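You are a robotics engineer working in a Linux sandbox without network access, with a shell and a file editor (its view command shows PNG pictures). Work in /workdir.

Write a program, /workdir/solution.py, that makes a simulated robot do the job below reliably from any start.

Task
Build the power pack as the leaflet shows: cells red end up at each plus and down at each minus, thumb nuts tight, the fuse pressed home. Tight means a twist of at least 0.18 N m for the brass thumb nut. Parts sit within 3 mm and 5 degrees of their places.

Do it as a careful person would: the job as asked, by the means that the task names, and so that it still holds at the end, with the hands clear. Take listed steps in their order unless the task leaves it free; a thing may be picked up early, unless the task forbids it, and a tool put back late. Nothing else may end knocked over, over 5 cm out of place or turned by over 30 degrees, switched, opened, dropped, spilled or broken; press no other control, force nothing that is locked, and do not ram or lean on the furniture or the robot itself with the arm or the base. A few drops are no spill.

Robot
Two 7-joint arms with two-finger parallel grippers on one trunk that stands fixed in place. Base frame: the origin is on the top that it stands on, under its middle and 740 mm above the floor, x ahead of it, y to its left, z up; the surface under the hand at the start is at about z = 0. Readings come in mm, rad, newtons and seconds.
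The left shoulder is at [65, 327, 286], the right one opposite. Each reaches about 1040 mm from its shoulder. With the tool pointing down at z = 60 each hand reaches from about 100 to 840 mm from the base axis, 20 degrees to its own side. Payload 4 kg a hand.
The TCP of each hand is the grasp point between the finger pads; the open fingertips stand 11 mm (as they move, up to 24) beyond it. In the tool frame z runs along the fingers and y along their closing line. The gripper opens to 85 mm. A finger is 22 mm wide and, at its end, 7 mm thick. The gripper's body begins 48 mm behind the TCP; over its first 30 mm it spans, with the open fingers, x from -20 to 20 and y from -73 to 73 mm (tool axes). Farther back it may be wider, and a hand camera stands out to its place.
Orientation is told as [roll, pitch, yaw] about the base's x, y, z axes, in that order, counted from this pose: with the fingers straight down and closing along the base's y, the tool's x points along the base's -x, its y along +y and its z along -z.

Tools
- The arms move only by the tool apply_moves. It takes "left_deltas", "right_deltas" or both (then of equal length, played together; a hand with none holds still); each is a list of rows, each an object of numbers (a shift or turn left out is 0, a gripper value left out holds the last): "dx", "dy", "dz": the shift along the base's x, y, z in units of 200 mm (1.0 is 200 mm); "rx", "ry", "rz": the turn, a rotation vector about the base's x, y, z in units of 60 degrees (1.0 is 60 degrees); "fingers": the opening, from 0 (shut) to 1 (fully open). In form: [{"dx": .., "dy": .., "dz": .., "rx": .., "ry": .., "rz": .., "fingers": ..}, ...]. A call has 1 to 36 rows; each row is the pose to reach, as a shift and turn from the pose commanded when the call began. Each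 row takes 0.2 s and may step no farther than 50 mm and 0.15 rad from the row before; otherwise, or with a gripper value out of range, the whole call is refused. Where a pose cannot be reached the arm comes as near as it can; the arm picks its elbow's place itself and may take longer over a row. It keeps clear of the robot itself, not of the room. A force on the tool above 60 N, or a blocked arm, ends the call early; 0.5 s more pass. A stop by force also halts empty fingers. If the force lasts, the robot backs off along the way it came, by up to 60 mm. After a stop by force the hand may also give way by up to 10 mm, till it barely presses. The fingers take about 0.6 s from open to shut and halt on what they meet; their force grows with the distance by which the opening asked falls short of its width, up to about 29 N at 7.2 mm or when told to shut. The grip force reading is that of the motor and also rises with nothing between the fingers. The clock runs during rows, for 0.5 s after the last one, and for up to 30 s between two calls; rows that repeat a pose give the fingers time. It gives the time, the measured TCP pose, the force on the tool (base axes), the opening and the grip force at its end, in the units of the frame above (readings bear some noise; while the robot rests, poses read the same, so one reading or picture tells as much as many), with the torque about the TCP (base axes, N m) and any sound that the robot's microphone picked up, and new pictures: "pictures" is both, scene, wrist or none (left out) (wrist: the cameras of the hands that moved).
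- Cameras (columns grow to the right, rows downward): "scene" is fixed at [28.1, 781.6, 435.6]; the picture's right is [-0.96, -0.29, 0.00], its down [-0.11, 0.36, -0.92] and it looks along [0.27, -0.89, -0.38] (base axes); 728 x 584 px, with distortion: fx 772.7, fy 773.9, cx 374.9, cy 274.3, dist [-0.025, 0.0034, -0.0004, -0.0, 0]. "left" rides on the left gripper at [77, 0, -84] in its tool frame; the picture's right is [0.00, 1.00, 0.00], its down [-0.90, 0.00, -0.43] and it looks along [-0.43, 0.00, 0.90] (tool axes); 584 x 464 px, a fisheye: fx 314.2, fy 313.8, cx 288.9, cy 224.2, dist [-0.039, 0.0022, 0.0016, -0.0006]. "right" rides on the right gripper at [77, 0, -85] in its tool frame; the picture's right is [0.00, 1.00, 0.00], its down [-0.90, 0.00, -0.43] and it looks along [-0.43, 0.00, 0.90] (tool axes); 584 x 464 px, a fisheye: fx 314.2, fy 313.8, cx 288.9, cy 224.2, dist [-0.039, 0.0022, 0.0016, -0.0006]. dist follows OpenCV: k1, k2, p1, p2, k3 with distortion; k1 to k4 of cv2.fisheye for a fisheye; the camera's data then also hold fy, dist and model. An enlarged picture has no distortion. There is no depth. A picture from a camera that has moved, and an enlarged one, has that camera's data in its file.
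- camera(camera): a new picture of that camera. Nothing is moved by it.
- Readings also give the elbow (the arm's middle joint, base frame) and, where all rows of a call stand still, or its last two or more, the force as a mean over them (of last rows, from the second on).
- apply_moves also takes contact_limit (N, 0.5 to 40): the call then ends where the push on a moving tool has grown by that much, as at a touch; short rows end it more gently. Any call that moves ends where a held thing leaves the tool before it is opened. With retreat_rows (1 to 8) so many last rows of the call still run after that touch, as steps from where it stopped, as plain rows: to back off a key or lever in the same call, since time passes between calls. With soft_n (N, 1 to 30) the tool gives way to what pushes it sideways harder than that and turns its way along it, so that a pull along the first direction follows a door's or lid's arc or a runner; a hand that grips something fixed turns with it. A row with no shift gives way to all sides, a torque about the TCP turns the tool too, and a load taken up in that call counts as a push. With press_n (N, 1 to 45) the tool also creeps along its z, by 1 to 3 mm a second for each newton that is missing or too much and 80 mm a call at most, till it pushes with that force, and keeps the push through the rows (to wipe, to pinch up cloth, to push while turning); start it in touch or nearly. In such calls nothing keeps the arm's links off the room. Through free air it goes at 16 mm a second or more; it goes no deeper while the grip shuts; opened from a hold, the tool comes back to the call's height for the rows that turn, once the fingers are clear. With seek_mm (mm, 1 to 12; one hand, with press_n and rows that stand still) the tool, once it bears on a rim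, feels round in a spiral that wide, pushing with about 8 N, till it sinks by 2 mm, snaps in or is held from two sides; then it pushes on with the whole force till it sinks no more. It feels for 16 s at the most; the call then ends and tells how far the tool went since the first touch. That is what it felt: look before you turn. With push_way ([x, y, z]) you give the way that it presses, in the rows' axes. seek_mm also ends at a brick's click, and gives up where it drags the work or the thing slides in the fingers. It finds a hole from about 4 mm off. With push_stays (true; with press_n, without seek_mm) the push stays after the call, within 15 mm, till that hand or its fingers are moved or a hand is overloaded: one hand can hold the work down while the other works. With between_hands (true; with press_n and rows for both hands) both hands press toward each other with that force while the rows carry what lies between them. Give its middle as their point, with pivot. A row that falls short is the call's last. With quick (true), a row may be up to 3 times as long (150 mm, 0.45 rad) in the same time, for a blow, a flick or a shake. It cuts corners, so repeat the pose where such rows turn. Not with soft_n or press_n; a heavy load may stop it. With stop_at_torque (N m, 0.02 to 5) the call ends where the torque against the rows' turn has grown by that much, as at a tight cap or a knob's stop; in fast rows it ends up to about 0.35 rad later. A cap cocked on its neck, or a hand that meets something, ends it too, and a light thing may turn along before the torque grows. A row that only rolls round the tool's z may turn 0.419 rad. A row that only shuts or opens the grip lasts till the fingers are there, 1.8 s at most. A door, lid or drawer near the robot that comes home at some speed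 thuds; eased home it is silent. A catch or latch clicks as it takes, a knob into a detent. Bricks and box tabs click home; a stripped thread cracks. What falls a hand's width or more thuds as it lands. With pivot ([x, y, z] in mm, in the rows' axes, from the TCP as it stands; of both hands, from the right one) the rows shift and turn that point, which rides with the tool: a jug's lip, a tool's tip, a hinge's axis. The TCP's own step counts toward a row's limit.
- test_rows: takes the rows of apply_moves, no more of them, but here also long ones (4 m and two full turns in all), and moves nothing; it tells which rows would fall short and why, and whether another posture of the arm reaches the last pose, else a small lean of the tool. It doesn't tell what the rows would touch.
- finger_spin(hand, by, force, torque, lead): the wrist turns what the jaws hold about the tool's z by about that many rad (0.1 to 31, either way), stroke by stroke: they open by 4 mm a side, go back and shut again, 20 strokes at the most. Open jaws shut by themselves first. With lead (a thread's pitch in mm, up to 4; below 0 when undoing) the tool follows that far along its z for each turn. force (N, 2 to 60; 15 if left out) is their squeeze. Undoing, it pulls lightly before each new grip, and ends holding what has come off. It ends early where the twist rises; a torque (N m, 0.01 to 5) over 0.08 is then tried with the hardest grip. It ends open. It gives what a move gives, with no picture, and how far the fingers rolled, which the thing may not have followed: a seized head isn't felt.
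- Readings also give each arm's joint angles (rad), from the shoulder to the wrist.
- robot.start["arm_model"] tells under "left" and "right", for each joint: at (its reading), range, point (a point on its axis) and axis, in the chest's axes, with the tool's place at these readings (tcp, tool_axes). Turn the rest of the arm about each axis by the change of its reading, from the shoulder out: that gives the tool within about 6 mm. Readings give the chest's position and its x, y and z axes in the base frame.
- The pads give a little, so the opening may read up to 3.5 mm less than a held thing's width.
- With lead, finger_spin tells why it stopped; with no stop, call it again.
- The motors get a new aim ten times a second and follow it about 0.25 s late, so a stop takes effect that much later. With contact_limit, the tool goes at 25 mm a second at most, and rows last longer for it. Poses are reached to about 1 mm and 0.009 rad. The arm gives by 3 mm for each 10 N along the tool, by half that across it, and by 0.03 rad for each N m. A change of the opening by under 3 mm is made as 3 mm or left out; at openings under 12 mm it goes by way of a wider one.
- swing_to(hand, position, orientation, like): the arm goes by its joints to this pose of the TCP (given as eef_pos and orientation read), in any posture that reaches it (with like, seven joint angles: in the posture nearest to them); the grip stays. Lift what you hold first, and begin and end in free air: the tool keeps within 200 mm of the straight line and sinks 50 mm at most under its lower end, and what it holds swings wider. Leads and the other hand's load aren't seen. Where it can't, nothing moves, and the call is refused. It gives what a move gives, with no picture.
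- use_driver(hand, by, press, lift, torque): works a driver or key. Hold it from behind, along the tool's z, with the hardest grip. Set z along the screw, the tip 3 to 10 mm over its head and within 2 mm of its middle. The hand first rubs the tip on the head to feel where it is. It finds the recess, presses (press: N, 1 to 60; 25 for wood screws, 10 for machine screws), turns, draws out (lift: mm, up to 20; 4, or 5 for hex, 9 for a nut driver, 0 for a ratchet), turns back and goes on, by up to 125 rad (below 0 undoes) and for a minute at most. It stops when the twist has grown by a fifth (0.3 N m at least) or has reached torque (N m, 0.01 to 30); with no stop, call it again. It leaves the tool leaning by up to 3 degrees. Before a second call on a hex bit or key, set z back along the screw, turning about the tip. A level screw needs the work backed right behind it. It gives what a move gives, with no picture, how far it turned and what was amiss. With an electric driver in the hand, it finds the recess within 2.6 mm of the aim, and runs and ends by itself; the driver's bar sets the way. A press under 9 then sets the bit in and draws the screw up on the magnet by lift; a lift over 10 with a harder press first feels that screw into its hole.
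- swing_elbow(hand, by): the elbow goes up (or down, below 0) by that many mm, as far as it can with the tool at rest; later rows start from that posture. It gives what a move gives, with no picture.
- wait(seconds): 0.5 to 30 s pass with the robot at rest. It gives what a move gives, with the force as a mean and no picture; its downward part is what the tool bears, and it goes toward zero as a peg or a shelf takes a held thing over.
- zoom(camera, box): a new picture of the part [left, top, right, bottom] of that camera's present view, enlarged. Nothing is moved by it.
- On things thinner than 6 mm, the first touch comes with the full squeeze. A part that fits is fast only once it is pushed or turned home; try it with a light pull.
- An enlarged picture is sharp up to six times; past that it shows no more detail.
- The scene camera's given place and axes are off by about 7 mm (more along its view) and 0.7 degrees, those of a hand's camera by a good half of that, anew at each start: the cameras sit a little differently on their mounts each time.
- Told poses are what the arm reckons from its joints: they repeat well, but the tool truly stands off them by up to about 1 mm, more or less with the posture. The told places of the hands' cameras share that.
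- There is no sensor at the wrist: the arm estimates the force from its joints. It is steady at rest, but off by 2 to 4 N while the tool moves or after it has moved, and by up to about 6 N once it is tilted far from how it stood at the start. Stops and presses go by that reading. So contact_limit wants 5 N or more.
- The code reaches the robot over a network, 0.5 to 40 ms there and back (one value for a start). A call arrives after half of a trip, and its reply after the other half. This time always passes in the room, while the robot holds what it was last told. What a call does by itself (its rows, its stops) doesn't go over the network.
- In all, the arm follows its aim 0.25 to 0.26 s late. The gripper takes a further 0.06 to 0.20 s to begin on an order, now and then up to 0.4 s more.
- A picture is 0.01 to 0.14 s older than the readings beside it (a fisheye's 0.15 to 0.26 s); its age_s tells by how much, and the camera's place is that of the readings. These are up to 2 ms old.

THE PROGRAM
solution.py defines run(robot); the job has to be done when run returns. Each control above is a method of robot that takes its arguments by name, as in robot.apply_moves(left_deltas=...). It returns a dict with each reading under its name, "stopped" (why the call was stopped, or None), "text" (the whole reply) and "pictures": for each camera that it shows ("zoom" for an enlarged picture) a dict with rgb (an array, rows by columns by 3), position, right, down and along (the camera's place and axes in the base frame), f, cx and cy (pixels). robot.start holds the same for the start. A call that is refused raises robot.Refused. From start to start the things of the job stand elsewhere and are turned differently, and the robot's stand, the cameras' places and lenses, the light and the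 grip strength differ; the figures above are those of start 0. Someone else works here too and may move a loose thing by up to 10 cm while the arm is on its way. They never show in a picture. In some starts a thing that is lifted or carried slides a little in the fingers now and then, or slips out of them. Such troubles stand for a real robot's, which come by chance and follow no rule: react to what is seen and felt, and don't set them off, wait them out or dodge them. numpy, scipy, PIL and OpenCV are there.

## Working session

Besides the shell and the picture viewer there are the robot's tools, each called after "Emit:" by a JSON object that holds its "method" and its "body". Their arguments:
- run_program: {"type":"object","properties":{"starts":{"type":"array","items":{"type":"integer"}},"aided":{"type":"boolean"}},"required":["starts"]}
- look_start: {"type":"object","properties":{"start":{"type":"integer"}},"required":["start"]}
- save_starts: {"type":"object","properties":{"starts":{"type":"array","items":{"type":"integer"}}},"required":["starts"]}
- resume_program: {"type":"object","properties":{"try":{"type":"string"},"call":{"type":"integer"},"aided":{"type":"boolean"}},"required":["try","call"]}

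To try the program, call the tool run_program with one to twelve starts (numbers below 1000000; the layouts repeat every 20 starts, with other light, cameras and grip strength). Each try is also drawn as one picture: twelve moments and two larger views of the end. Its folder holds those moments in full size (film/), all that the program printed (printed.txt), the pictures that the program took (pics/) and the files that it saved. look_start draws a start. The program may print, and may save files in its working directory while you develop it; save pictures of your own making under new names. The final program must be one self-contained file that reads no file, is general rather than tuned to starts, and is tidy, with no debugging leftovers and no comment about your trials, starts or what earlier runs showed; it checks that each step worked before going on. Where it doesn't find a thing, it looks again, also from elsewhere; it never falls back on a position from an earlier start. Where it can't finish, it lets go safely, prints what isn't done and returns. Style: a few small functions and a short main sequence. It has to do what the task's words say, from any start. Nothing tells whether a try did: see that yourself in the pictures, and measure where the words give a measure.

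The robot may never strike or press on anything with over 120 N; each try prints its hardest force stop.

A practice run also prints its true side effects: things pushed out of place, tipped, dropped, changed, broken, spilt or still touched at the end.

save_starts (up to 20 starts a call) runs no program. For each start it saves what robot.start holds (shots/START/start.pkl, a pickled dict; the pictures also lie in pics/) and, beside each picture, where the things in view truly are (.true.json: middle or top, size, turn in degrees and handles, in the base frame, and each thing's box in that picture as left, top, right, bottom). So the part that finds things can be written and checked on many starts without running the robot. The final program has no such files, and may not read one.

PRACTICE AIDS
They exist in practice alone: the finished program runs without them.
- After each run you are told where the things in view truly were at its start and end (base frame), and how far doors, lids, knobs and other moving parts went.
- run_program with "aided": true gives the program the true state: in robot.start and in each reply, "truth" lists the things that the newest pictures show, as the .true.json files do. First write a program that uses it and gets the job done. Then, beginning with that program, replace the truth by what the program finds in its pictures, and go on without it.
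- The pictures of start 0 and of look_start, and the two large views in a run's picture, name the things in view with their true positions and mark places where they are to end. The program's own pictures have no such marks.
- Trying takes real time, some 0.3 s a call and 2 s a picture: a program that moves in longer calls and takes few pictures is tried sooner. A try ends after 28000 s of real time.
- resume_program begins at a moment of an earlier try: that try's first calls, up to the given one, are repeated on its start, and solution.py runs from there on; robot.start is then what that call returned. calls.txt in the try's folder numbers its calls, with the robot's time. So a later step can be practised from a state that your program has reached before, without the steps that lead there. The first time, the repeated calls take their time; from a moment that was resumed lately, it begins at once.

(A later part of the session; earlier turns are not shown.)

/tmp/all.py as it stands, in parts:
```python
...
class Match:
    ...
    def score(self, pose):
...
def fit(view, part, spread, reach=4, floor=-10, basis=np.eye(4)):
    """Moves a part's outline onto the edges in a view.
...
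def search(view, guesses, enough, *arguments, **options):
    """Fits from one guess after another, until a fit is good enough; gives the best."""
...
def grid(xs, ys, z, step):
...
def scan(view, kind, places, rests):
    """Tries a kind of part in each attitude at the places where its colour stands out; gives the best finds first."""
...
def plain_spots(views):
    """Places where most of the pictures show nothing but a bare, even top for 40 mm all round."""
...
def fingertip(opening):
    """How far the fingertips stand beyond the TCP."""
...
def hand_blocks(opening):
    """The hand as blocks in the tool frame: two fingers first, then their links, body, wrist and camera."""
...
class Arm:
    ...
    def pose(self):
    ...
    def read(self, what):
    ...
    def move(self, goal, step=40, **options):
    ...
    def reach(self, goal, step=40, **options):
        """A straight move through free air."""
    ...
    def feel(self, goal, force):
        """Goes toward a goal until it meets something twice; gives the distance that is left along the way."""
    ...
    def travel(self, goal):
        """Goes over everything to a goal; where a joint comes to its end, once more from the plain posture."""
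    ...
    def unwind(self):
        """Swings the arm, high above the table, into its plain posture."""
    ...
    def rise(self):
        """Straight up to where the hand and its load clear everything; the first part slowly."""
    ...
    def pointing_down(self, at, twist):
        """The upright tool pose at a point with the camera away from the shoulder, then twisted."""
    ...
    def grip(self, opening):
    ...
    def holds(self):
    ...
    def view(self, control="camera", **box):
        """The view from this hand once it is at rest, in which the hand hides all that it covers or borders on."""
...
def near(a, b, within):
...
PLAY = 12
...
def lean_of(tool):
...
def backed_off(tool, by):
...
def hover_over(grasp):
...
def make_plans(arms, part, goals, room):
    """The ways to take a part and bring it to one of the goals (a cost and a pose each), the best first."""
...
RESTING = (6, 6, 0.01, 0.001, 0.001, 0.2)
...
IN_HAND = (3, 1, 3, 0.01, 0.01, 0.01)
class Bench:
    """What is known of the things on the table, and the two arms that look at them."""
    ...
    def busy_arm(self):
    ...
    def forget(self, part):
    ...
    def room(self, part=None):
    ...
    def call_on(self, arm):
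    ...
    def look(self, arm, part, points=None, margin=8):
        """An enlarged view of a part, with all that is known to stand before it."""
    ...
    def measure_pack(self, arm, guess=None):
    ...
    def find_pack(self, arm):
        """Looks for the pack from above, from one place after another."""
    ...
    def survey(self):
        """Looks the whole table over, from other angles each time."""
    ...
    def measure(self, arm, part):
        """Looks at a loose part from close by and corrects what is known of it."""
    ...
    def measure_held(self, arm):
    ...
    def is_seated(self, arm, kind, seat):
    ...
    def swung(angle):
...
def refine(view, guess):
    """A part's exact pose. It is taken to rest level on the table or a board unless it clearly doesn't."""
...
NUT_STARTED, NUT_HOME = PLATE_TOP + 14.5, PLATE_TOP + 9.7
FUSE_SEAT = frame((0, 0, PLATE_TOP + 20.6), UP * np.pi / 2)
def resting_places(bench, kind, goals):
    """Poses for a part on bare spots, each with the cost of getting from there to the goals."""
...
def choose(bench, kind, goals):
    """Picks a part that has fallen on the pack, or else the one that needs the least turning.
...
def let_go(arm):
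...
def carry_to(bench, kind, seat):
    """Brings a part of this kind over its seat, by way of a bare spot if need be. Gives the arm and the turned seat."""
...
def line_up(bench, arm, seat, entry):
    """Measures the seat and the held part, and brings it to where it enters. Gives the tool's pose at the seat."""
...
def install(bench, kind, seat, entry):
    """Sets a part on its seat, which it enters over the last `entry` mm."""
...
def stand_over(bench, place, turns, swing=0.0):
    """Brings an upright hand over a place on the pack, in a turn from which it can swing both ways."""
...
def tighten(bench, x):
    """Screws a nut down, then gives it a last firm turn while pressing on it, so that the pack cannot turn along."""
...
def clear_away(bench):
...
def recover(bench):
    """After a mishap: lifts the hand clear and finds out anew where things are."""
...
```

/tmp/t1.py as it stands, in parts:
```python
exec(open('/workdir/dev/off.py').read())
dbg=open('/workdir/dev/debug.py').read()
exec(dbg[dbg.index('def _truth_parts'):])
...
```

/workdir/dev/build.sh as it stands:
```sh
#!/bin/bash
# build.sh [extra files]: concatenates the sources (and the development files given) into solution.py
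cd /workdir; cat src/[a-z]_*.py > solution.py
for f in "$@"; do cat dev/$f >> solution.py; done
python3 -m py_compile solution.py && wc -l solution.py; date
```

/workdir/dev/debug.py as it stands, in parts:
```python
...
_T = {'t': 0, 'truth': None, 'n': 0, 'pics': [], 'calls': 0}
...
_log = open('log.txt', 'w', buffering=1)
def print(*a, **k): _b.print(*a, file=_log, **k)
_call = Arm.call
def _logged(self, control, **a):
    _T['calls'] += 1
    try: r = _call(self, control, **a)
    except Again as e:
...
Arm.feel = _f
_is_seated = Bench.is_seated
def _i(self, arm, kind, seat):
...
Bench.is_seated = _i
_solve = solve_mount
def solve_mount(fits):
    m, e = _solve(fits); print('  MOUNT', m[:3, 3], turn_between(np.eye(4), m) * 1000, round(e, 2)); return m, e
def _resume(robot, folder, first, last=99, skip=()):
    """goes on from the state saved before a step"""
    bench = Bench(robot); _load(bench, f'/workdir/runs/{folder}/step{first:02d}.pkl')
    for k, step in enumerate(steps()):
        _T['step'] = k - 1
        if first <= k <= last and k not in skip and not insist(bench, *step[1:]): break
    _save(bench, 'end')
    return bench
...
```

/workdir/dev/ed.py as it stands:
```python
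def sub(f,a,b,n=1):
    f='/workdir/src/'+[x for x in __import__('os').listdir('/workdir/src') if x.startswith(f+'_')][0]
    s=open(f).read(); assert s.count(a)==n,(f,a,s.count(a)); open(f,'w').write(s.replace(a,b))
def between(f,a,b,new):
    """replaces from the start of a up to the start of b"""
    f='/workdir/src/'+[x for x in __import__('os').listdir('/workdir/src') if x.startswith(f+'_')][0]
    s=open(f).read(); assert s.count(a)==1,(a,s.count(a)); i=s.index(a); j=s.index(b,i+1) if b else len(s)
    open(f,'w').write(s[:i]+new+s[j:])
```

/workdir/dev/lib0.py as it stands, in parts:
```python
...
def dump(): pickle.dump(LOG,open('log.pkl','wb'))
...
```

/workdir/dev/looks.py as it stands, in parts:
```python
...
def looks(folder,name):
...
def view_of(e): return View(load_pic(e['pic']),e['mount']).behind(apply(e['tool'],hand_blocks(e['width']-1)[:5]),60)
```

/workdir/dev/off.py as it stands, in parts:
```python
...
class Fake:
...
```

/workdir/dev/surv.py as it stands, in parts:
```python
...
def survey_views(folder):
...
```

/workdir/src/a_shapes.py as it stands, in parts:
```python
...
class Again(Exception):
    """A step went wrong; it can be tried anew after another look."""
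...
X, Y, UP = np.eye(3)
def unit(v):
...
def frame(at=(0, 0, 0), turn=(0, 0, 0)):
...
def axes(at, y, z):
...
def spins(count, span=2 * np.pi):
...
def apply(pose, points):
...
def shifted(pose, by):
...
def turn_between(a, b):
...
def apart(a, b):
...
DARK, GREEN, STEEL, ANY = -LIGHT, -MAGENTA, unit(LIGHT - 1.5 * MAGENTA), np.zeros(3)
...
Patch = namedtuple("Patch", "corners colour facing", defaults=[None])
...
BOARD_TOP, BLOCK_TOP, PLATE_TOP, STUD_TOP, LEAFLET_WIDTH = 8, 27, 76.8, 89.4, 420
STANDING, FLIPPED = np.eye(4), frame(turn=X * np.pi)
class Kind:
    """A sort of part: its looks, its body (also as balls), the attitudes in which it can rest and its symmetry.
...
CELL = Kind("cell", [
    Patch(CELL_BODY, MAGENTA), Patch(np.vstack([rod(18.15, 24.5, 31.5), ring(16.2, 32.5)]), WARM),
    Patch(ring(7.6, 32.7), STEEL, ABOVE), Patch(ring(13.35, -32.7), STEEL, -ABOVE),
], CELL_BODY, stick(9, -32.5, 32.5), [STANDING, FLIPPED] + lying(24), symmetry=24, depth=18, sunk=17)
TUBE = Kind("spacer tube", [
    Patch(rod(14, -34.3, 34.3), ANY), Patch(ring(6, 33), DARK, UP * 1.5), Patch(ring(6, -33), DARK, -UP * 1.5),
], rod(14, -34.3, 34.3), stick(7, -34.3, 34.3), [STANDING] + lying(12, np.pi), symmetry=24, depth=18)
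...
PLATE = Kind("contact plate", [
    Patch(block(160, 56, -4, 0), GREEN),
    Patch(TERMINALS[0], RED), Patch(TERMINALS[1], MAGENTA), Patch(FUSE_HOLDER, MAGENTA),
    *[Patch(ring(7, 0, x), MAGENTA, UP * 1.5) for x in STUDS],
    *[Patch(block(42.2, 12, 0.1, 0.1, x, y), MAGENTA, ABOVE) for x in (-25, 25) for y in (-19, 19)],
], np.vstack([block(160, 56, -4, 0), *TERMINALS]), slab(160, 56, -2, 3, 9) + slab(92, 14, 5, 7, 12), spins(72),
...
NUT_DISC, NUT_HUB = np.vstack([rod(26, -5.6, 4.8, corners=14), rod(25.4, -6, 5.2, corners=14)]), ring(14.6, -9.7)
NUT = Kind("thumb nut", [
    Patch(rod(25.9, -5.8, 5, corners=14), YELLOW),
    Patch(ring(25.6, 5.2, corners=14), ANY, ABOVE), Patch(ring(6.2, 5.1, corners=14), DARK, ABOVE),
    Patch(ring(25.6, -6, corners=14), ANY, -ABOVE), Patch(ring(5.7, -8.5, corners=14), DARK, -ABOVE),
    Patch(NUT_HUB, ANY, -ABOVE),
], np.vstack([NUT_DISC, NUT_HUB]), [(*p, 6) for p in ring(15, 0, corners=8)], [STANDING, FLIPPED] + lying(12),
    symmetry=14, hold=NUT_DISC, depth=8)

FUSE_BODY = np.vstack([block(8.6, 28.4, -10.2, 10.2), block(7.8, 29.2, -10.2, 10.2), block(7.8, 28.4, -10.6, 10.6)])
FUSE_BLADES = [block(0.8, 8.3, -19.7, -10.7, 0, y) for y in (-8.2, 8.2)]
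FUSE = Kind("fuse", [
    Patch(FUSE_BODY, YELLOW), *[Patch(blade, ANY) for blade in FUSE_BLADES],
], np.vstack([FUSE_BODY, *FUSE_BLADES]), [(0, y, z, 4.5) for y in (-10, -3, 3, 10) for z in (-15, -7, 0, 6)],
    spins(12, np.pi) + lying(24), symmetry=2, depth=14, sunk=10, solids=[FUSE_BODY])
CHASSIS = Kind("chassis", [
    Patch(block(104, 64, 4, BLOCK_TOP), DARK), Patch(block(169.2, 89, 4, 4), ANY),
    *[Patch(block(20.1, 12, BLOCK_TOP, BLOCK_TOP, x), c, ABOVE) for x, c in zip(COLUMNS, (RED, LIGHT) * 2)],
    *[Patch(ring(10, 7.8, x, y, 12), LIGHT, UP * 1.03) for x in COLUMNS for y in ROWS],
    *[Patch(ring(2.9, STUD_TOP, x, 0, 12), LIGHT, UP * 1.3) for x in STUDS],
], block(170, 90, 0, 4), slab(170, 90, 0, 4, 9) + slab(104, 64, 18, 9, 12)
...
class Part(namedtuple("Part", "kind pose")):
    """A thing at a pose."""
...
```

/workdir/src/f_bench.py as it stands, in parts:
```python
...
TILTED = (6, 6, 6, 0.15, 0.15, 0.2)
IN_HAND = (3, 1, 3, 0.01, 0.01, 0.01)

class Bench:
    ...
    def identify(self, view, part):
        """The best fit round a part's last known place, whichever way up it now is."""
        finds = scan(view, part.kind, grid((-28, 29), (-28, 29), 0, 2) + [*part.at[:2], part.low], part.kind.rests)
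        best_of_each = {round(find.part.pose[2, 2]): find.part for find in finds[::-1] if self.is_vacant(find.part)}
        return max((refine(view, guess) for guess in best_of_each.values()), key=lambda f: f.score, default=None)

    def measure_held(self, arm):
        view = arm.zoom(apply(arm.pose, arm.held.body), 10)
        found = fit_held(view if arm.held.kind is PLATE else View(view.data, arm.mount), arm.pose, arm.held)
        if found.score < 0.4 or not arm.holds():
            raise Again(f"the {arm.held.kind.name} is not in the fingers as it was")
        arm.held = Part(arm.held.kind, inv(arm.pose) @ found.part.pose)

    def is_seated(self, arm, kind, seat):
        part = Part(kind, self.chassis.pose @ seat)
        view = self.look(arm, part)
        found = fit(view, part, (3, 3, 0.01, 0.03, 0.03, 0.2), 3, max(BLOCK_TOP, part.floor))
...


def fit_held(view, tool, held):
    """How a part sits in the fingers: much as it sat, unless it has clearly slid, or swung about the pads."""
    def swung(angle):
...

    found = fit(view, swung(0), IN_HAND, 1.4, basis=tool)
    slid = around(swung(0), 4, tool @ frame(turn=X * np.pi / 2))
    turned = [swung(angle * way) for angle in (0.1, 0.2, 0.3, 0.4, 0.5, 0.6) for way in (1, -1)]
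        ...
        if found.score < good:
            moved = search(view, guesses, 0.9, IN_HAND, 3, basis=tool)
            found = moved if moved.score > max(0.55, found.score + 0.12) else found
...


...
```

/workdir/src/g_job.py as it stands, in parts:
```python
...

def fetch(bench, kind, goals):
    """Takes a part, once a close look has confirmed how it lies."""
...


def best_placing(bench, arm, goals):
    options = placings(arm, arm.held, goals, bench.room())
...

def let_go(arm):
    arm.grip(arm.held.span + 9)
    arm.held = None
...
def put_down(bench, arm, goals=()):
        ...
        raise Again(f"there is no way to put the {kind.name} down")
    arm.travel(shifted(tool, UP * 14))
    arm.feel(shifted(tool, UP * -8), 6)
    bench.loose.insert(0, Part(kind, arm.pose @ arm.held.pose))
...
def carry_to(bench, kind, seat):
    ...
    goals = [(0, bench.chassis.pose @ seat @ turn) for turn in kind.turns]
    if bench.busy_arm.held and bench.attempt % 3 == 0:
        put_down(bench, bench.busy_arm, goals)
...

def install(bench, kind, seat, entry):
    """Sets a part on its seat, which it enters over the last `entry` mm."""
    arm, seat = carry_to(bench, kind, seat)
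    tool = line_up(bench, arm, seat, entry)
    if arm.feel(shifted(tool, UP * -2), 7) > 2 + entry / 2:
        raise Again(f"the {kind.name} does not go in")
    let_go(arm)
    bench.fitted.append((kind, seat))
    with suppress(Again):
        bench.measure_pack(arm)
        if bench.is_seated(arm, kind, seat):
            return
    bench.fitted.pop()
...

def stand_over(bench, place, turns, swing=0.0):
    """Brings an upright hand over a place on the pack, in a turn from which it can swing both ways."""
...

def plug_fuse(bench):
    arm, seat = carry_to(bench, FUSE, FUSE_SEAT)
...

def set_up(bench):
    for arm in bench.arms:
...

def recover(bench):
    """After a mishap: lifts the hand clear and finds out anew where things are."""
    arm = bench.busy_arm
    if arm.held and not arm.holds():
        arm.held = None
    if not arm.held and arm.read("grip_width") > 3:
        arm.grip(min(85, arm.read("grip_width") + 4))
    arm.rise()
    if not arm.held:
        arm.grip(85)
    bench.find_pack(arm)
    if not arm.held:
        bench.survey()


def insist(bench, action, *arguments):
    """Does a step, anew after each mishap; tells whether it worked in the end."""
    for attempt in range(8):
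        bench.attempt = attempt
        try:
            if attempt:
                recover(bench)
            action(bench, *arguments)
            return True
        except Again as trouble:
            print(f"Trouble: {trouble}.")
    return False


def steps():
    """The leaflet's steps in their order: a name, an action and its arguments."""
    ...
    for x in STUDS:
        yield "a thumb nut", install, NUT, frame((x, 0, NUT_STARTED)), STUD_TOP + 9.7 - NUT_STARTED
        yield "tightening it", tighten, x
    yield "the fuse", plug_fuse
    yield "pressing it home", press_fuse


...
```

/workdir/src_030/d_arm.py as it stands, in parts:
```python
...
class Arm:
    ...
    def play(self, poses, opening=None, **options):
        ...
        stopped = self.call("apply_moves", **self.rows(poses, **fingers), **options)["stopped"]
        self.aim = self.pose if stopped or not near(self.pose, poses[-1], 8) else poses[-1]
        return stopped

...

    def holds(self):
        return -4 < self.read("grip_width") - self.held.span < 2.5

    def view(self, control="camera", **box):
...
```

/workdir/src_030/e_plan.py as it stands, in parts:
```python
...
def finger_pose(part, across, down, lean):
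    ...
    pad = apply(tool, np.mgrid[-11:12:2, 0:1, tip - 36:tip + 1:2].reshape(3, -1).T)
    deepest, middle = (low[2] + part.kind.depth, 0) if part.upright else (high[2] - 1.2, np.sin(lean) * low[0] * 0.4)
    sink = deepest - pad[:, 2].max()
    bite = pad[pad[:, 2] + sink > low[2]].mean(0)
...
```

```bash
cd /workdir; cat > /tmp/t5.py <<'E'
exec(open('/workdir/dev/looks.py').read())
HUB=Kind('hub',[Patch(NUT_HUB,ANY)],NUT_HUB)
for f in ['runs/030_start42']+sorted(glob.glob('runs/030_start[45][0135679]'))+sorted(glob.glob('runs/028_*')):
  for e in looks(f,'thumb nut'):
    v=view_of(e); t=time.time(); low=e['guess'][2]-9.7
    finds=scan(v,NUT,grid((-28,29),(-28,29),0,2)+[*e['guess'][:2],low],NUT.rests)
    each={round(x.part.pose[2,2]):x for x in finds[::-1]}
    if 1 not in each: continue
    s=refine(v,each[1].part); P=s.part.pose@frame((0,0,-.8))@FLIPPED
    h=fit(v,Part(HUB,P),(1,1,.01,.001,.001,.001),1.4)
    print(e['run'][-2:],e['fit'],'%.2f hub %.2f'%(s.score,h.score),end=' | ')
E
python3 /tmp/t5.py
```

```text
42 250 0.96 hub 0.00 | 42 260 0.93 hub 0.00 | 42 271 0.85 hub 0.57 | 42 287 0.92 hub 0.63 | 42 300 0.74 hub 0.67 | 42 326 0.82 hub 0.63 | 42 342 0.76 hub 0.73 | 42 366 0.80 hub 0.60 | 40 243 0.89 hub 0.00 | 40 262 0.89 hub 0.00 | 41 327 0.85 hub 0.00 | 41 347 0.95 hub 0.00 | 43 239 0.95 hub 0.00 | 43 252 0.84 hub 0.00 | 45 255 0.87 hub 0.00 | 45 274 0.96 hub 0.00 | 47 250 0.78 hub 0.00 | 47 261 0.93 hub 0.00 | 47 265 0.92 hub 0.00 | 49 240 0.91 hub 0.00 | 49 252 0.91 hub 0.00 | 49 270 0.91 hub 0.00 | 50 230 0.89 hub 0.00 | 50 241 0.77 hub 0.00 | 56 267 0.85 hub 0.00 | 56 285 0.93 hub 0.00 | 44 224 0.79 hub 0.00 | 44 244 0.77 hub 0.00 | 45 226 0.96 hub 0.00 | 45 244 0.86 hub 0.00 | 46 235 0.89 hub 0.00 | 46 258 0.88 hub 0.00 | 49 219 0.89 hub 0.00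 | 49 238 0.94 hub 0.00 | 55 232 0.87 hub 0.10 | 55 249 0.84 hub 0.00 | 56 216 0.85 hub 0.00 | 56 232 0.85 hub 0.00 | 56 258 0.90 hub 0.00 | 58 207 0.89 hub 0.00 | 58 218 0.81 hub 0.00 | 
```

```bash
cd /workdir; cat /tmp/t1.py; python3 - <<'E'
exec(open('dev/ed.py').read())
sub('a','''    symmetry=14, hold=NUT_DISC, depth=8)
''','''    symmetry=14, hold=NUT_DISC, depth=8)
HUB = Kind("hub", [Patch(NUT_HUB, ANY)], NUT_HUB)
''')
sub('f','''for guess in best_of_each.values()), key=lambda f: f.score, default=None)''','''for guess in best_of_each.values()), key=merit, default=None)''')
sub('f','def fit_held(','''def merit(found):
    """A fit's score. An upturned nut looks like an upright one but for its hub, so the hub decides."""
    if found.part.kind is NUT and found.part.pose[2, 2] < -0.85:
        return found.score + fit(found.source.view, Part(HUB, found.part.pose), RESTING, 1.4).score - 0.3
    return found.score


def fit_held(''')
sub('f','IN_HAND = (3, 1, 3, 0.01, 0.01, 0.01)','GRIPPED = (2, 1, 0.4, 0.01, 0.01, 0.01)\nSLID = (3, 1, 3, 0.01, 0.01, 0.01)')
sub('f','''    found = fit(view, swung(0), IN_HAND, 1.4, basis=tool)
''','''    ray = swung(0).at - view.at
    found = fit(view, swung(0), GRIPPED, 1.4, basis=axes(ray, unit(np.cross(ray, tool[:3, 0])), unit(ray)))
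''')
sub('f','search(view, guesses, 0.9, IN_HAND, 3, basis=tool)','search(view, guesses, 0.9, SLID, 3, basis=tool)')
sub('d','''        self.aim = self.pose if stopped or not near(self.pose, poses[-1], 8) else poses[-1]
''','''        fell_short = not near(self.pose, poses[-1], 8) and norm(self.read("force")) < 12
        self.aim = self.pose if stopped or fell_short else poses[-1]
''')
between('g','def fetch(','def best_placing','''def confirmed_plan(bench, kind, goals):
    """A plan for a part whose pose a close look has confirmed."""
    plan, seen = choose(bench, kind, goals), []
    while not any(apart(plan.part.pose, part.pose) < 0.01 for part in seen):
        plan.arm.travel(hover_over(plan.grasp))
        seen.append(bench.measure(plan.arm, plan.part))
        plan = choose(bench, kind, goals)
    return plan


def fetch(bench, kind, goals):
    """Takes a part and lifts it. Where the fingers meet something else, that place is noted."""
    _, arm, part, grasp, _ = confirmed_plan(bench, kind, goals)
    held = Part(kind, inv(grasp) @ part.pose)
    opening = held.span + PLAY
    arm.grip(opening)
    arm.travel(hover_over(grasp))
    arm.reach(backed_off(grasp, (max(part.top, 25) - grasp[2, 3] + 28) / np.cos(lean_of(grasp))))
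    if arm.feel(grasp, 7) < 3.5:
        arm.grip(0)
    if not arm.holds(held):
        if arm.read("grip_width") > held.span:
            tips = [(x, y * (opening / 2 + 3.5), fingertip(opening)) for x in (-7, 7) for y in (-1, 1)]
            bench.bumps += [(*tip, 3) for tip in apply(arm.pose, tips)]
        arm.grip(opening)
        raise Again(f"the fingers did not close on the {kind.name}")
    bench.forget(part)
    arm.held = Part(kind, inv(arm.pose) @ part.pose)
    arm.held.pose[1, 3] = held.pose[1, 3]
    arm.rise()
    bench.measure_held(arm)
    return arm


''')
sub('d','''    def holds(self):
        return -4 < self.read("grip_width") - self.held.span < 2.5
''','''    def holds(self, part):
        return -4 < self.read("grip_width") - part.span < 2.5
''')
sub('f','or not arm.holds():','or not arm.holds(arm.held):')
sub('g','arm.grip(arm.held.span + 9)','arm.grip(arm.read("grip_width") + 9)')
sub('g','''    arm.travel(shifted(tool, UP * 14))
''','''    arm.travel(shifted(tool, UP * 40))
''')
sub('g','''    if bench.busy_arm.held and bench.attempt % 3 == 0:''','''    if bench.busy_arm.held and (bench.attempt % 2 == 0 or not bench.busy_arm.holds(bench.busy_arm.held)):''')
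between('g','def plug_fuse','def set_up','''def find_slot(arm, tool, across):
    """Dabs the fuse's blades on the holder, side by side, till they sink a little deeper than on its rim."""
    def dab(offset):
        goal = shifted(tool, across * offset)
        arm.reach(shifted(goal, UP * 13))
        height = arm.feel(goal, 6)
        arm.reach(shifted(goal, UP * 13))
        return height

    heights = {}
    for offset in sorted(np.arange(-4.8, 5, 1.2), key=abs):
        heights[offset] = dab(offset)
        for tried, height in heights.items():
            if 1.4 < max(heights.values()) - height < 4.5:
                return shifted(tool, across * tried)
    raise Again("the fuse does not find its slot")


def plug_fuse(bench):
    """Pushes the fuse in, and lets go only once it has snapped in or withstands a light pull."""
    arm, seat = carry_to(bench, FUSE, FUSE_SEAT)
    tool = find_slot(arm, line_up(bench, arm, seat, 10), (bench.chassis.pose @ seat)[:3, 0])
    arm.reach(shifted(tool, UP * 13))
    arm.move(shifted(tool, UP * -16), 8, contact_limit=26)
    if "snap" not in arm.readings["text"]:
        arm.move(arm.pose)
        if not arm.move(shifted(arm.aim, UP * 9), 8, contact_limit=6):
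            raise Again("the fuse does not snap in")
        arm.move(shifted(arm.aim, UP * -6), 8, contact_limit=10)
    let_go(arm)
    bench.fitted.append((FUSE, seat))


def press_fuse(bench):
    """Presses the fuse home with the shut fingertips."""
    arm, tool = stand_over(bench, apply(FUSE_SEAT, UP * 10.6), spins(12))
    touch = backed_off(tool, fingertip(0))
    arm.grip(0)
    arm.reach(shifted(touch, UP * 12))
    arm.move(shifted(touch, UP * -16), 4, contact_limit=30)
    arm.reach(shifted(touch, UP * 40), 12)
    arm.grip(60)
    bench.measure_pack(arm)
    if not bench.is_seated(arm, FUSE, FUSE_SEAT):
        raise Again("the fuse is not home")


''')
between('g','def recover','def steps','''def recover(bench):
    """After a mishap: lifts the hand clear and finds out anew where things are."""
    arm = bench.busy_arm
    if arm.read("grip_width") < 3:
        arm.held = None
    elif not arm.held:
        arm.grip(arm.read("grip_width") + 4)
    arm.rise()
    if not arm.held:
        arm.grip(85)
    bench.find_pack(arm)
    if not arm.held:
        bench.survey()


def insist(bench, action, *arguments):
    """Does a step, anew after each mishap; tells whether it worked in the end."""
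    for attempt in range(10):
        bench.attempt = attempt
        try:
            if attempt:
                recover(bench)
            action(bench, *arguments)
            return True
        except (Again, ValueError, IndexError, cv2.error) as trouble:
            print(f"Trouble: {trouble}.")
    return False


''')
E
python3 - <<'E'
s=open('/workdir/dev/debug.py').read()
s=s.replace("def print(*a, **k): _b.print(*a, file=_log, **k)","""def print(*a, **k):
    _b.print(*a, file=_log, **k)
    e = _sys.exc_info()[1]
    if e is not None and not isinstance(e, Again) and str(a[0]).startswith('Trouble'):
        import traceback; _b.print('Error', traceback.format_exc()[-900:], file=_log)""")
open('/workdir/dev/debug.py','w').write(s)
E
```

```text
exec(open('/workdir/dev/off.py').read())
dbg=open('/workdir/dev/debug.py').read()
exec(dbg[dbg.index('def _truth_parts'):])
def truth(n):
    d=json.load(open(glob.glob(f'/workdir/shots/{n}/pics/*scene*.true.json')[0]))
    return d if isinstance(d,list) else d['things']
for n in map(int,sys.argv[1:]):
    b=Bench(Fake(n)); T=truth(n)
    parts=_truth_parts(T)
    for t in T:
        if t['name']=='pack cell' and t['tilt'] not in (0,180):
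            parts.append(Part(CELL, frame(t['centre'],UP*np.radians(t['yaw']))@frame(turn=X*np.radians(t['tilt']))))
    b.chassis=[p for p in parts if p.kind is CHASSIS][0]; b.loose=[p for p in parts if p.kind is not CHASSIS]
    lf=([t for t in T if 'leaflet' in t['name']]+[{'centre':[600,0]}])[0]; b.leaflet=np.array([lf['centre'][0]-100,lf['centre'][1],0])
    b.spots=grid((200, 441), (-300, 301), 4, 20)
    for p in b.loose:
        if p.kind is FUSE or (p.kind is CELL and not p.upright):
            seat=FUSE_SEAT if p.kind is FUSE else frame((COLUMNS[0],18,40.3))
            goals=[(0,b.chassis.pose@seat@t) for t in p.kind.turns]
            t0=time.time(); pl=make_plans(b.arms,p,goals,b.room(p))
            show=lambda pl:[(x.arm.name,round(float(x.cost),1),round(np.degrees(lean_of(x.grasp))),round(np.degrees(lean_of(x.end))),round(Part(p.kind,inv(x.grasp)@x.part.pose).span)) for x in pl[:3]]
            print(n,p.kind.name,p.at,'direct',len(pl),show(pl),round(time.time()-t0,1))
            if not pl:
                t0=time.time(); ends=resting_places(b,p.kind,goals); pl=make_plans(b.arms,p,ends,b.room(p))
                print('    staged',len(ends),len(pl),show(pl),round(time.time()-t0,1))
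```

```bash
cd /workdir; python3 - <<'E'
exec(open('dev/ed.py').read())
between('g','def install','def stand_over','''def install(bench, kind, seat, entry):
    """Sets a part on its seat, which it enters over the last `entry` mm."""
    arm, seat = carry_to(bench, kind, seat)
    tool = line_up(bench, arm, seat, entry)
    if arm.feel(shifted(tool, UP * -2), 7) > 2 + entry / 2:
        raise Again(f"the {kind.name} does not go in")
    let_go(arm)
    bench.fitted.append((kind, seat))
    bench.check_seated(arm, kind, seat)


''')
between('f','    def is_seated','def merit','''    def check_seated(self, arm, kind, seat):
        self.measure_pack(arm)
        part = Part(kind, self.chassis.pose @ seat)
        found = fit(self.look(arm, part), part, (3, 3, 0.01, 0.03, 0.03, 0.2), 3, max(BLOCK_TOP, part.floor))
        if found.score < 0.45 or apart(found.part.pose, part.pose) > 2.6:
            raise Again(f"the {kind.name} is not in its seat")

    def adopt(self, kind, seat):
        """Counts a part as fitted if it was seen on its seat: it may be fast there and must not be lifted."""
        for part in self.loose:
            if part.kind is kind and part.upright and apart(part.pose, self.chassis.pose @ seat) < 12:
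                self.forget(part)
                self.fitted.append((kind, seat))
                return True
        return False


''')
sub('g','''    bench.measure_pack(arm)
    if not bench.is_seated(arm, NUT, frame((x, 0, NUT_HOME))):
        raise Again("the nut is not down")
''','''    bench.check_seated(arm, NUT, frame((x, 0, NUT_HOME)))


def fit_nut(bench, x):
    seat = frame((x, 0, NUT_STARTED))
    if not bench.adopt(NUT, seat):
        install(bench, NUT, seat, STUD_TOP + 9.7 - NUT_STARTED)
    tighten(bench, x)
''')
sub('g','''    bench.measure_pack(arm)
    if not bench.is_seated(arm, FUSE, FUSE_SEAT):
        raise Again("the fuse is not home")
''','''    bench.check_seated(arm, FUSE, FUSE_SEAT)


def fit_fuse(bench):
    if not bench.adopt(FUSE, FUSE_SEAT):
        plug_fuse(bench)
    press_fuse(bench)
''')
sub('g','''    for attempt in range(10):
        bench.attempt = attempt
''','''    fitted = list(bench.fitted)
    for attempt in range(10):
        bench.attempt, bench.fitted = attempt, list(fitted)
''')
sub('g','''        yield "a thumb nut", install, NUT, frame((x, 0, NUT_STARTED)), STUD_TOP + 9.7 - NUT_STARTED
        yield "tightening it", tighten, x
    yield "the fuse", plug_fuse
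    yield "pressing it home", press_fuse
''','''        yield "a thumb nut", fit_nut, x
    yield "the fuse", fit_fuse
''')
s=open('dev/debug.py').read()
a=s.index('_is_seated = '); b=s.index('_solve = ')
s=s[:a]+'''_check_seated = Bench.check_seated
def _i(self, arm, kind, seat):
    r = False
    try: _check_seated(self, arm, kind, seat); r = True
    finally:
        at = (self.chassis.pose @ seat)[:3, 3]
        t = min([t for t in _T['truth'] or [] if kind.name in t.get('name', '')] or [{}], key=lambda t: norm(np.array(t.get('centre', (0, 0, 0))) - at))
        print('  SEATED', kind.name, r, 'at', at, 'up' if seat[2, 2] > 0 else 'down', 'truth', t.get('name'), t.get('centre'), t.get('tilt'))
Bench.check_seated = _i
'''+s[b:]
s=s.replace("def _resume(robot, folder, first, last=99, skip=()):","def _resume(robot, folder, first, last=99, skip=(), saved=None):").replace("step{first:02d}.pkl')\n    for","step{saved or first:02d}.pkl')\n    bench.surveys = 1\n    for")
open('dev/debug.py','w').write(s)
E
cat > /tmp/t7.py <<'E'
exec(open('/workdir/dev/surv.py').read())
K={k.name:k for k in (CELL,TUBE,PLATE,NUT,FUSE,CHASSIS)}
def bench_at(folder,step):
    st=pickle.load(open(folder+'/step%02d.pkl'%step,'rb')); b=Bench(Fake(int(folder.split('start')[1])%20))
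    b.chassis=Part(CHASSIS,st['chassis'][1]); b.fitted=[(K[k],x) for k,x in st['fitted']]; b.loose=[Part(K[k],p) for k,p in st['loose']]; b.leaflet=st['leaflet']
    b.spots=plain_spots(survey_views(folder)[0]); return b
def chain(b,p,seat):
    goals=[(0,b.chassis.pose@seat@t) for t in p.kind.turns]; out=[]
    for _ in range(4):
        t=time.time(); pl=make_plans(b.arms,p,goals,b.room(p)); done=bool(pl)
        if not pl: pl=make_plans(b.arms,p,resting_places(b,p.kind,goals),b.room(p))
        if not pl: out.append('NONE'); break
        x=pl[0]; held=Part(p.kind,inv(x.grasp)@x.part.pose)
        low=lambda T:apply(T,np.vstack(hand_blocks(held.span)[:2]))[:,2].min()
        b.forget(p); p=Part(p.kind,x.end@held.pose); b.loose.append(p)
        out.append('%s %.0f lean %d>%d w%.0f tip %.1f z%d at %d,%d (%.0fs)'%(x.arm.name[0],x.cost,np.degrees(lean_of(x.grasp)),np.degrees(lean_of(x.end)),held.span,low(x.end)-p.low,round(p.pose[2,2]),*p.at[:2],time.time()-t))
        if done: break
    return ' | '.join(out)
if __name__=='__main__':
  for f in ['runs/030_start%d'%n for n in (40,43,45,49)]+['runs/028_start55']:
    b=bench_at(f,12); n=[p for p in b.loose if p.kind is NUT][0]; b.forget(n); p=Part(NUT,shifted(NUT.rests[1],[*n.at[:2],8])); b.loose.append(p)
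    print(f[-2:],'nut',chain(b,p,frame((-68,0,NUT_STARTED))))
    b=bench_at(f,16); p=[p for p in b.loose if p.kind is FUSE][0]
    print(f[-2:],'fuse',chain(b,p,FUSE_SEAT),flush=True)
E
python3 /tmp/t7.py
```

```text
40 nut l 30 lean 42>48 w25 tip -3.1 z0 at 340,-40 (13s) | l 16 lean 42>48 w25 tip -6.4 z1 at 283,68 (0s)
40 fuse l 13 lean 0>0 w29 tip 1.2 z0 at 420,40 (10s) | r 12 lean 41>48 w29 tip 6.7 z1 at 221,34 (0s)
43 nut l 35 lean 42>48 w25 tip -3.1 z0 at 319,59 (11s) | l 21 lean 42>48 w25 tip -6.2 z1 at 453,-2 (0s)
43 fuse l 14 lean 0>0 w29 tip 1.2 z0 at 320,60 (8s) | r 13 lean 42>48 w29 tip 6.8 z1 at 394,-27 (0s)
45 nut r 36 lean 42>48 w25 tip -3.1 z0 at 439,0 (11s) | l 23 lean 42>47 w25 tip -6.1 z1 at 315,-111 (0s)
45 fuse r 14 lean 42>48 w29 tip 9.2 z1 at 335,-41 (0s)
49 nut l 28 lean 42>48 w25 tip -3.1 z0 at 380,-79 (10s) | l 16 lean 41>48 w25 tip -6.4 z1 at 247,-18 (0s)
49 fuse r 14 lean 42>47 w29 tip 9.2 z1 at 305,17 (0s)
55 nut r 31 lean 41>48 w25 tip -3.1 z0 at 440,-39 (11s) | r 18 lean 41>48 w25 tip -6.4 z1 at 324,-13 (0s)
55 fuse l 0 lean 0>0 w29 tip 16.3 z1 at 318,50 (0s)
```

```bash
cd /workdir; python3 - <<'E'
exec(open('dev/ed.py').read())
sub('e','''    deepest, middle = (low[2] + part.kind.depth, 0) if part.upright else (high[2] - 1.2, np.sin(lean) * low[0] * 0.4)
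''','''    deepest = low[2] + part.kind.depth if part.upright else min(8, high[2] - 1.2)
    middle = 0 if part.upright else np.sin(lean) * low[0] * 0.4
''')
E
python3 - <<'E'
import pickle,re
exec(open('/workdir/dev/surv.py').read())
for n,s in ((50,16),(42,12),(57,8)):
    f=f'/workdir/runs/030_start{n}'; st=pickle.load(open(f+'/step%02d.pkl'%s,'rb')); st['spots']=plain_spots(survey_views(f)[0]); pickle.dump(st,open(f+'/step%02d.pkl'%(s+20),'wb'))
E
cat > dev/exp14.py <<'E'

def run(robot):
    bench = _resume(robot, '030_start50', 14, saved=36)
    for arm in sorted(bench.arms, key=lambda a: a.parked):
        bench.call_on(arm); arm.unwind(); print('UNWOUND', arm.read('joint angles'), arm.pose[:3, 3])
        arm.travel(arm.pointing_down(np.array([300, 0, 270]), 0.5))
    clear_away(bench)
E
dev/build.sh debug.py exp14.py; sed -n 536,552p runs/030_start42/log.txt | cut -c1-130
```

```text
1468 solution.py
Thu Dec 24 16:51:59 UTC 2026
  #394 568.2 l apply n1  p[ 329.7 -262.5  134.2] o[  -0.3   -0.1 -128.4] F[0.2 0.9 1. ] M[-0.09  0.22  0.09] w37.2/0.1 q[ 1.   1. 
  #395 569.1 l apply n2  p[ 330.2 -262.2  134.6] o[  -0.3   -0.1 -133.8] F[0.4 0.7 0.2] M[-0.07  0.13  0.  ] w37.2/0.1 q[ 1.   1. 
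  #396 570.2 l apply n3  p[ 329.9 -262.8   53.7] o[  -0.2   -0.1 -133.8] F[ 0.8 -0.7  0.4] M[0.09 0.14 0.08] w37.2/0.1 q[ 0.9  1.1
  #397 571.3 l apply n2 {'contact_limit': 7} p[ 330.1 -262.    38.1] o[  -0.3   -0.1 -133.7] F[0.7 0.3 1.5] M[0.   0.09 0.26] w37.
  FEEL left -0.4
  #398 576.9 l apply n1  p[ 331.2 -262.7   39.4] o[  -0.1   -0.1 -133.7] F[ 2.  -2.2  0.3] M[0.01 0.03 0.15] w29.7/26.0 q[ 0.9  1.
  #399 579.0 l apply n8  p[ 330.9 -261.1  142. ] o[  -0.6    0.  -133.5] F[ 1.7  1.5 -4.9] M[0.   0.28 0.11] w29.7/25.7 q[ 1.   1.
Trouble: the thumb nut was not lifted.
  #400 580.4 l apply n1  p[ 331.  -260.8  142.3] o[  -0.5   -0.2 -133.4] F[-0.3  1.2  0.1] M[-0.12 -0.04  0.12] w33.9/0.1 q[ 1.   
  #401 581.3 l apply n2  p[ 330.3 -262.2  159.5] o[  -0.1    0.1 -133.4] F[-0.9  1.5  0.4] M[-0.17 -0.2  -0.07] w33.9/0.0 q[ 1.   
  #402 582.8 l apply n1  p[ 330.4 -262.1  159.3] o[  -0.1    0.1 -133.4] F[-0.9  1.5  0.4] M[-0.16 -0.2  -0.06] w85.2/0.0 q[ 1.   
  #403 587.5 l apply n21  p[289.8  -0.  269.9] o[-0.2 -0.1 90.3] F[0.9 1.8 1. ] M[-0.2  -0.05 -0.05] w85.2/0.1 q[ 0.1  0.6 -1.4  1
  fit262 contact plate s=0.78 at[271.44 -73.14  77.58] d[-0.09 -0.17  0.1 ] turn[ 0.  0. -0.] z[ 0. -0.  1.]
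  #408 593.3 l apply n15  p[287.2  20.1 269.9] o[   0.    -0.1 -171. ] F[0.1 1.  0.2] M[-0.03 -0.08 -0.02] w85.2/0.0 q[ 0.2  0.4 -
  #411 597.0 l apply n11  p[286.8 250.3 270.1] o[   0.    -0.1 -102.1] F[-0.4  0.8 -0.1] M[-0.17 -0.28  0.13] w85.2/0.0 q[-0.3 -0.
  #414 603.4 l apply n24  p[287.  250.3 270.1] o[ -0.1   0.1 103.1] F[ 0.5 -0.2 -0.1] M[0.16 0.   0.05] w85.2/0.1 q[ 0.  -0.1 -0.3
  #417 609.6 l apply n23  p[164.5 600.2 330.3] o[  -0.1   -0.2 -108.7] F[ 0.2 -0.8  0.6] M[ 0.21 -0.1   0.05] w85.2/0.0 q[-0.8 -0.
```

Emit:
{"method": "resume_program", "body": {"try": "030_start50", "call": 568, "aided": true}}

```text
start 50: the program ran to its end; ended at 1337 s after 76 calls; force stops 0; side effects: none; picture: runs/036_start50/film.png
truly, at the start (base frame, mm): power pack chassis middle [219.0, -20.0, 45.0], turned 63.0 degrees; pack cell middle [251.0, 285.0, 41.0], turned -87.0 degrees; pack cell middle [255.0, 216.0, 41.0], turned -87.0 degrees; pack cell middle [301.0, 288.0, 41.0], turned -87.0 degrees; pack cell middle [305.0, 218.0, 41.0], turned -87.0 degrees; pack cell middle [351.0, 291.0, 41.0], turned -87.0 degrees; pack cell middle [355.0, 221.0, 41.0], turned -87.0 degrees; pack cell middle [401.0, 293.0, 41.0], turned -87.0 degrees; pack cell middle [404.0, 223.0, 41.0], turned -87.0 degrees; contact plate middle [430.0, -266.0, 28.0], turned -90.0 degrees; spacer tube middle [335.0, -216.0, 42.0], turned -90.0 degrees; spacer tube middle [335.0, -316.0, 42.0], turned -90.0 degrees; brass thumb nut middle [191.0, -172.0, 16.0], turned 114.0 degrees; brass thumb nut middle [205.0, -362.0, 16.0], turned 9.0 degrees; yellow fuse middle [197.0, -254.0, 13.0], turned -90.0 degrees; power pack leaflet middle [607.0, 50.0, 133.0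], turned -92.0 degrees
truly, at the end (base frame, mm): power pack chassis middle [218.0, -22.0, 45.0], turned 61.0 degrees; pack cell middle [208.0, -3.0, 40.0], turned -86.0 degrees; pack cell middle [252.0, 2.0, 40.0], turned 32.0 degrees; pack cell middle [220.0, 20.0, 40.0], turned -85.0 degrees; pack cell middle [195.0, -24.0, 40.0], turned -129.0 degrees; pack cell middle [215.0, -64.0, 40.0], turned -102.0 degrees; pack cell middle [240.0, -20.0, 40.0], turned -68.0 degrees; pack cell middle [227.0, -42.0, 40.0], turned 164.0 degrees; pack cell middle [183.0, -46.0, 40.0], turned 4.0 degrees; contact plate middle [218.0, -21.0, 81.0], turned -120.0 degrees; spacer tube middle [251.0, 37.0, 38.0], turned -90.0 degrees; spacer tube middle [185.0, -81.0, 38.0], turned -77.0 degrees; brass thumb nut middle [251.0, 37.0, 84.0], turned 88.0 degrees; brass thumb nut middle [185.0, -82.0, 84.0], turned -31.0 degrees; yellow fuse middle [218.0, -22.0, 93.0], turned -120.0 degrees; blue work shirt middle [296.0, 640.0, 41.0], its own corners (two of the hem, then the upper outer ends) [[340.0, 776.0, 2.0], [314.0, 640.0, 1.0], [220.0, 726.0, 3.0], [374.0, 710.0, 1.0]], the middle of its top edge [288.0, 502.0, 9.0], 13% lying open
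```

```bash
cd /workdir; python3 dev/log.py 036_start50 0 999 135 | tail -62; cat runs/036_start50/printed.txt | tail -5
```

```text
#17 1256.7 l n7 {c: 6} p[441.1 -77.7 25] o[0.2 0.2 -135.2] F[-0.9 -1.5 0.2] w29.1/39.0 STOP7 touch askedtouch
FEEL left 2.9
#18 1257.6 l n1 p[441.1 -77.7 24.9] o[0.2 0.2 -135.2] F[-0.9 -1.5 -0.3] w38.0/0.1
#19 1259.9 l n9 p[440.6 -78.3 144.9] o[0.2 0.2 -135.2] F[-0.7 0 -2.1] w38.0/0.1
PLAN fuse [440.34 -79.97 3.16] [218.03 -22.7 97.94] ('left', 12.78, 'lean', 42, 48) 0.4s
#21 1262.3 l n8 p[393.3 -126 84.9] o[0.4 42.1 -134.7] F[0.9 2.4 -3] w38.0/0.0
   fit38 fuse s=0.92 at[441.63 -77.89 1.81] d[-0.71 0.08 -1.29] turn[0 -0 0.2] z[-0.71 -0.71 -0] (of 15)
PLAN fuse [440.8 -78.54 4.3] [218.03 -22.7 97.94] ('left', 11.92, 'lean', 42, 48) 0.5s
#25 1265.3 l n1 p[393.4 -125.8 84.9] o[0.3 42.1 -134.7] F[0.9 2.4 -2.9] w40.8/0.0
#26 1266.5 l n3 p[395 -124.5 85.4] o[0.3 42.1 -134.7] F[-0.6 1.7 -5.7] w40.8/0.1
#27 1267.6 l n2 p[416.1 -103.6 53.1] o[0.4 42.1 -134.7] F[-1.9 -0.3 -0.6] w40.8/0.1
#28 1269.6 l n5 {c: 7} p[433 -86.9 25.6] o[0.3 42.1 -134.7] F[-0.2 1.2 -3] w40.8/0.1
FEEL left 0.1
#29 1270.5 l n1 p[433.1 -86.9 25.8] o[-0.4 42.1 -135.2] F[-0.5 1.5 -2.2] w29.1/38.7
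#30 1272.8 l n9 p[433 -86.5 145.3] o[-0.4 42 -135.2] F[0.4 0.3 -4.7] w29.1/39.1
   fit41 fuse s=0.77 at[441.52 -78.68 123.87] d[0.29 0.51 0.22] turn[-0 0.1 0.2] z[-0.71 -0.7 -0] 
#33 1278.1 l n18 p[237 -33.7 151.5] o[-1.3 -48.2 150.8] F[-0.8 -1.4 -2.2] w29.1/38.7
   fit42 contact plate s=0.65 at[217.62 -22 77.19] d[-0.38 0.67 -0.15] turn[-0.2 -0.4 0] z[-0.01 0 1] (of 7)
   fit52 fuse s=0.87 at[215.2 -22.21 138.68] d[-2.95 0.72 -0.28] turn[-0.1 0.2 0] z[-0.01 -0.01 1] (of 8)
#38 1282.5 l n1 {c: 14} p[239.3 -34 123] o[-1.4 -48.1 150.8] F[-0.5 -0.3 -0.8] w29.1/39.0
#39 1283.3 l n1 p[239.1 -34 123.4] o[-1.4 -48.1 150.8] F[-0.5 -0.2 -0.7] w29.1/38.8
#40 1284.4 l n2 {c: 6} p[239.4 -34.3 119.4] o[-1.4 -48.1 150.8] F[0 0.1 -0.8] w29.1/38.4 STOP2 touch askedtouch
#41 1285.4 l n2 {c: 6} p[239.4 -33.1 119.3] o[-0.5 -47.8 150.6] F[-1.1 0.1 -1.2] w29.1/38.7 STOP2 touch askedtouch
FEEL left 8.4
#42 1286.2 l n1 p[239.5 -33.3 123.8] o[-0.5 -47.7 150.1] F[0 0.1 -2] w29.1/39.0
#43 1286.9 l n1 p[240.3 -34.1 124.2] o[-0.5 -47.7 150.1] F[0.2 -1.1 -1.8] w29.1/38.8
#44 1288.0 l n2 {c: 6} p[240.1 -34.4 119.3] o[-0.6 -48.2 150.2] F[-0.1 -0.1 -0.6] w29.1/38.5 STOP2 touch askedtouch
#45 1289.0 l n2 {c: 6} p[239.8 -34.1 119.5] o[-0.5 -47.7 150.1] F[-1.3 -0.6 -0.7] w29.1/39.0 STOP2 touch askedtouch
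FEEL left 8.6
#46 1289.8 l n1 p[241.6 -33.9 123.4] o[-1.2 -47.6 151.1] F[0.4 0.2 -1.8] w29.1/38.6
#47 1290.5 l n1 p[240.5 -34 124.2] o[-0.6 -48.2 150.4] F[0.8 0.8 -2.4] w29.1/38.7
#48 1291.2 l n1 p[237.7 -32.7 123.8] o[-0.6 -48.2 150.1] F[1.6 -1.1 -2.2] w29.1/38.8
#49 1292.5 l n2 {c: 6} p[237.3 -32.7 116] o[-0.6 -48.1 150.1] F[0.1 -0.5 -5.4] w29.1/39.4 STOP2 touch askedtouch
#50 1293.5 l n1 {c: 6} p[237.4 -32.5 115.6] o[-0.6 -48 150.6] F[-1 1.2 -2.7] w29.1/38.4 STOP1 touch askedtouch
FEEL left 4.7
#51 1294.2 l n1 p[239.7 -33.3 124.1] o[-0.5 -48 150.1] F[0.4 3 -2.4] w29.1/38.9
#52 1295.0 l n1 p[237.4 -32.9 124] o[-0.6 -48.1 150.1] F[0.5 1.7 -1.9] w29.1/39.0
#53 1295.7 l n1 p[237.6 -32.9 124.1] o[-0.6 -48.1 150.1] F[0.6 1.7 -1.9] w29.1/38.9
#54 1297.4 l n4 {c: 26} p[238 -33.4 106.4] o[-0.6 -48.6 150.4] F[1.6 3.3 22.7] w29.1/38.6 heard: snap
#55 1298.7 l n1 p[238.1 -33.5 106.4] o[-0.6 -48.6 150.4] F[1.6 1.1 -1.6] w38.0/0.0
#56 1300.0 l n4 p[237.9 -32.6 139.9] o[-0.4 -48 150.2] F[-1.1 0.3 -3.2] w38.0/0.1
#57 1302.3 l n8 p[216.9 -22.3 169.4] o[0.1 0.6 150.2] F[-0.1 -0.4 -2] w38.0/0.0
   fit57 contact plate s=0.90 at[217.36 -22.39 77.05] d[-0.27 -0.39 -0.14] turn[0.1 0 0] z[-0 0 1] 
#60 1304.5 l n1 p[217 -22.4 169.1] o[0.1 0.5 150.2] F[-0.1 -0.3 -2] w0.0/31.4
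#61 1305.3 l n1 p[217.4 -22.8 144.1] o[0.1 0.5 150.2] F[-0.3 1.8 -1.4] w0.0/31.5
#62 1307.6 l n8 {c: 30} p[216.9 -22.6 131.4] o[0.1 0.5 150.2] F[-4.3 3.1 1.4] w0.0/29.2 STOP8 touch askedtouch
#63 1308.9 l n4 p[217.5 -21.9 171.8] o[0 0 150.7] F[-1.5 -0.5 -1.3] w0.0/31.5
#64 1310.1 l n1 p[217.4 -22.2 171.8] o[-0.4 0.1 150.6] F[0 -1.1 -1.3] w60.0/0.1
   fit58 contact plate s=0.89 at[217.46 -22.37 77.1] d[0.1 0.02 0.05] turn[0 0 0] z[-0 0 1] 
   fit59 fuse s=1.00 at[217.22 -22.9 97.7] d[-0.16 -0.54 -0] turn[0.1 0.3 0.2] z[0 -0 1] 
SEATED fuse True at [217.38 -22.36 97.7] up truth yellow fuse [218.0, -22.0, 93.0] 0
#69 1313.6 l n4 p[217.7 -21.9 300.3] o[-0.3 0.3 150.7] F[-0.3 -1.7 -0.3] w60.0/0.0
#70 1316.5 l swing n0 {'position': [340.0, 200.0, 330.0], 'orientation': [0.0, -2.220446049250313e-16, 2.7069224384405484], 'like': [0,
UNWOUND [0.38 0.01 -0.05 1.78 0 1.36 0] [340 199.9 330.4]
#71 1318.8 l n9 p[299.9 -0.6 270] o[0.2 -0.3 97.4] F[-2.1 -0.5 -1.2] w60.0/0.0
#72 1324.4 l n25 p[164.5 600.1 329.7] o[0.3 -0.2 -108.5] F[-1.4 -0.1 -2] w60.0/0.1
#73 1325.1 r n1 p[164.8 -599.7 329.8] o[-0.1 -0.1 109.2] F[-0.5 1 -2.1] w20.4/0.0
#74 1329.0 r swing n0 {'position': [340.0, -200.0, 330.0], 'orientation': [0.0, -2.220446049250313e-16, -2.7069224384405484], 'like': [
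UNWOUND [-0.2 0.02 -0.64 1.77 0.02 1.35 -0.01] [339.9 -199.7 329.6]
#75 1331.4 r n9 p[300 0.2 269.8] o[-0.2 -0.5 -97.6] F[-1.2 -1.3 0] w20.4/0.1
#76 1337.0 r n25 p[164.8 -600.7 330] o[-0.1 -0.1 108.7] F[0.1 -0.4 -0.6] w20.4/0.1
```

```bash
cd /workdir; cat >> dev/debug.py <<'E'
_view = Arm.view
def _v(self, control="camera", **box):
    v = _view(self, control, **box); d = inv(self.camera) @ inv(self.pose) @ v.told
    if not near(d, np.eye(4), 0.35): print('  CAMERA off', d[:3, 3], turn_between(np.eye(4), d) * 1000)
    return v
Arm.view = _v
E
dev/build.sh debug.py
```

```text
1467 solution.py
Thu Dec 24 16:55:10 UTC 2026
```

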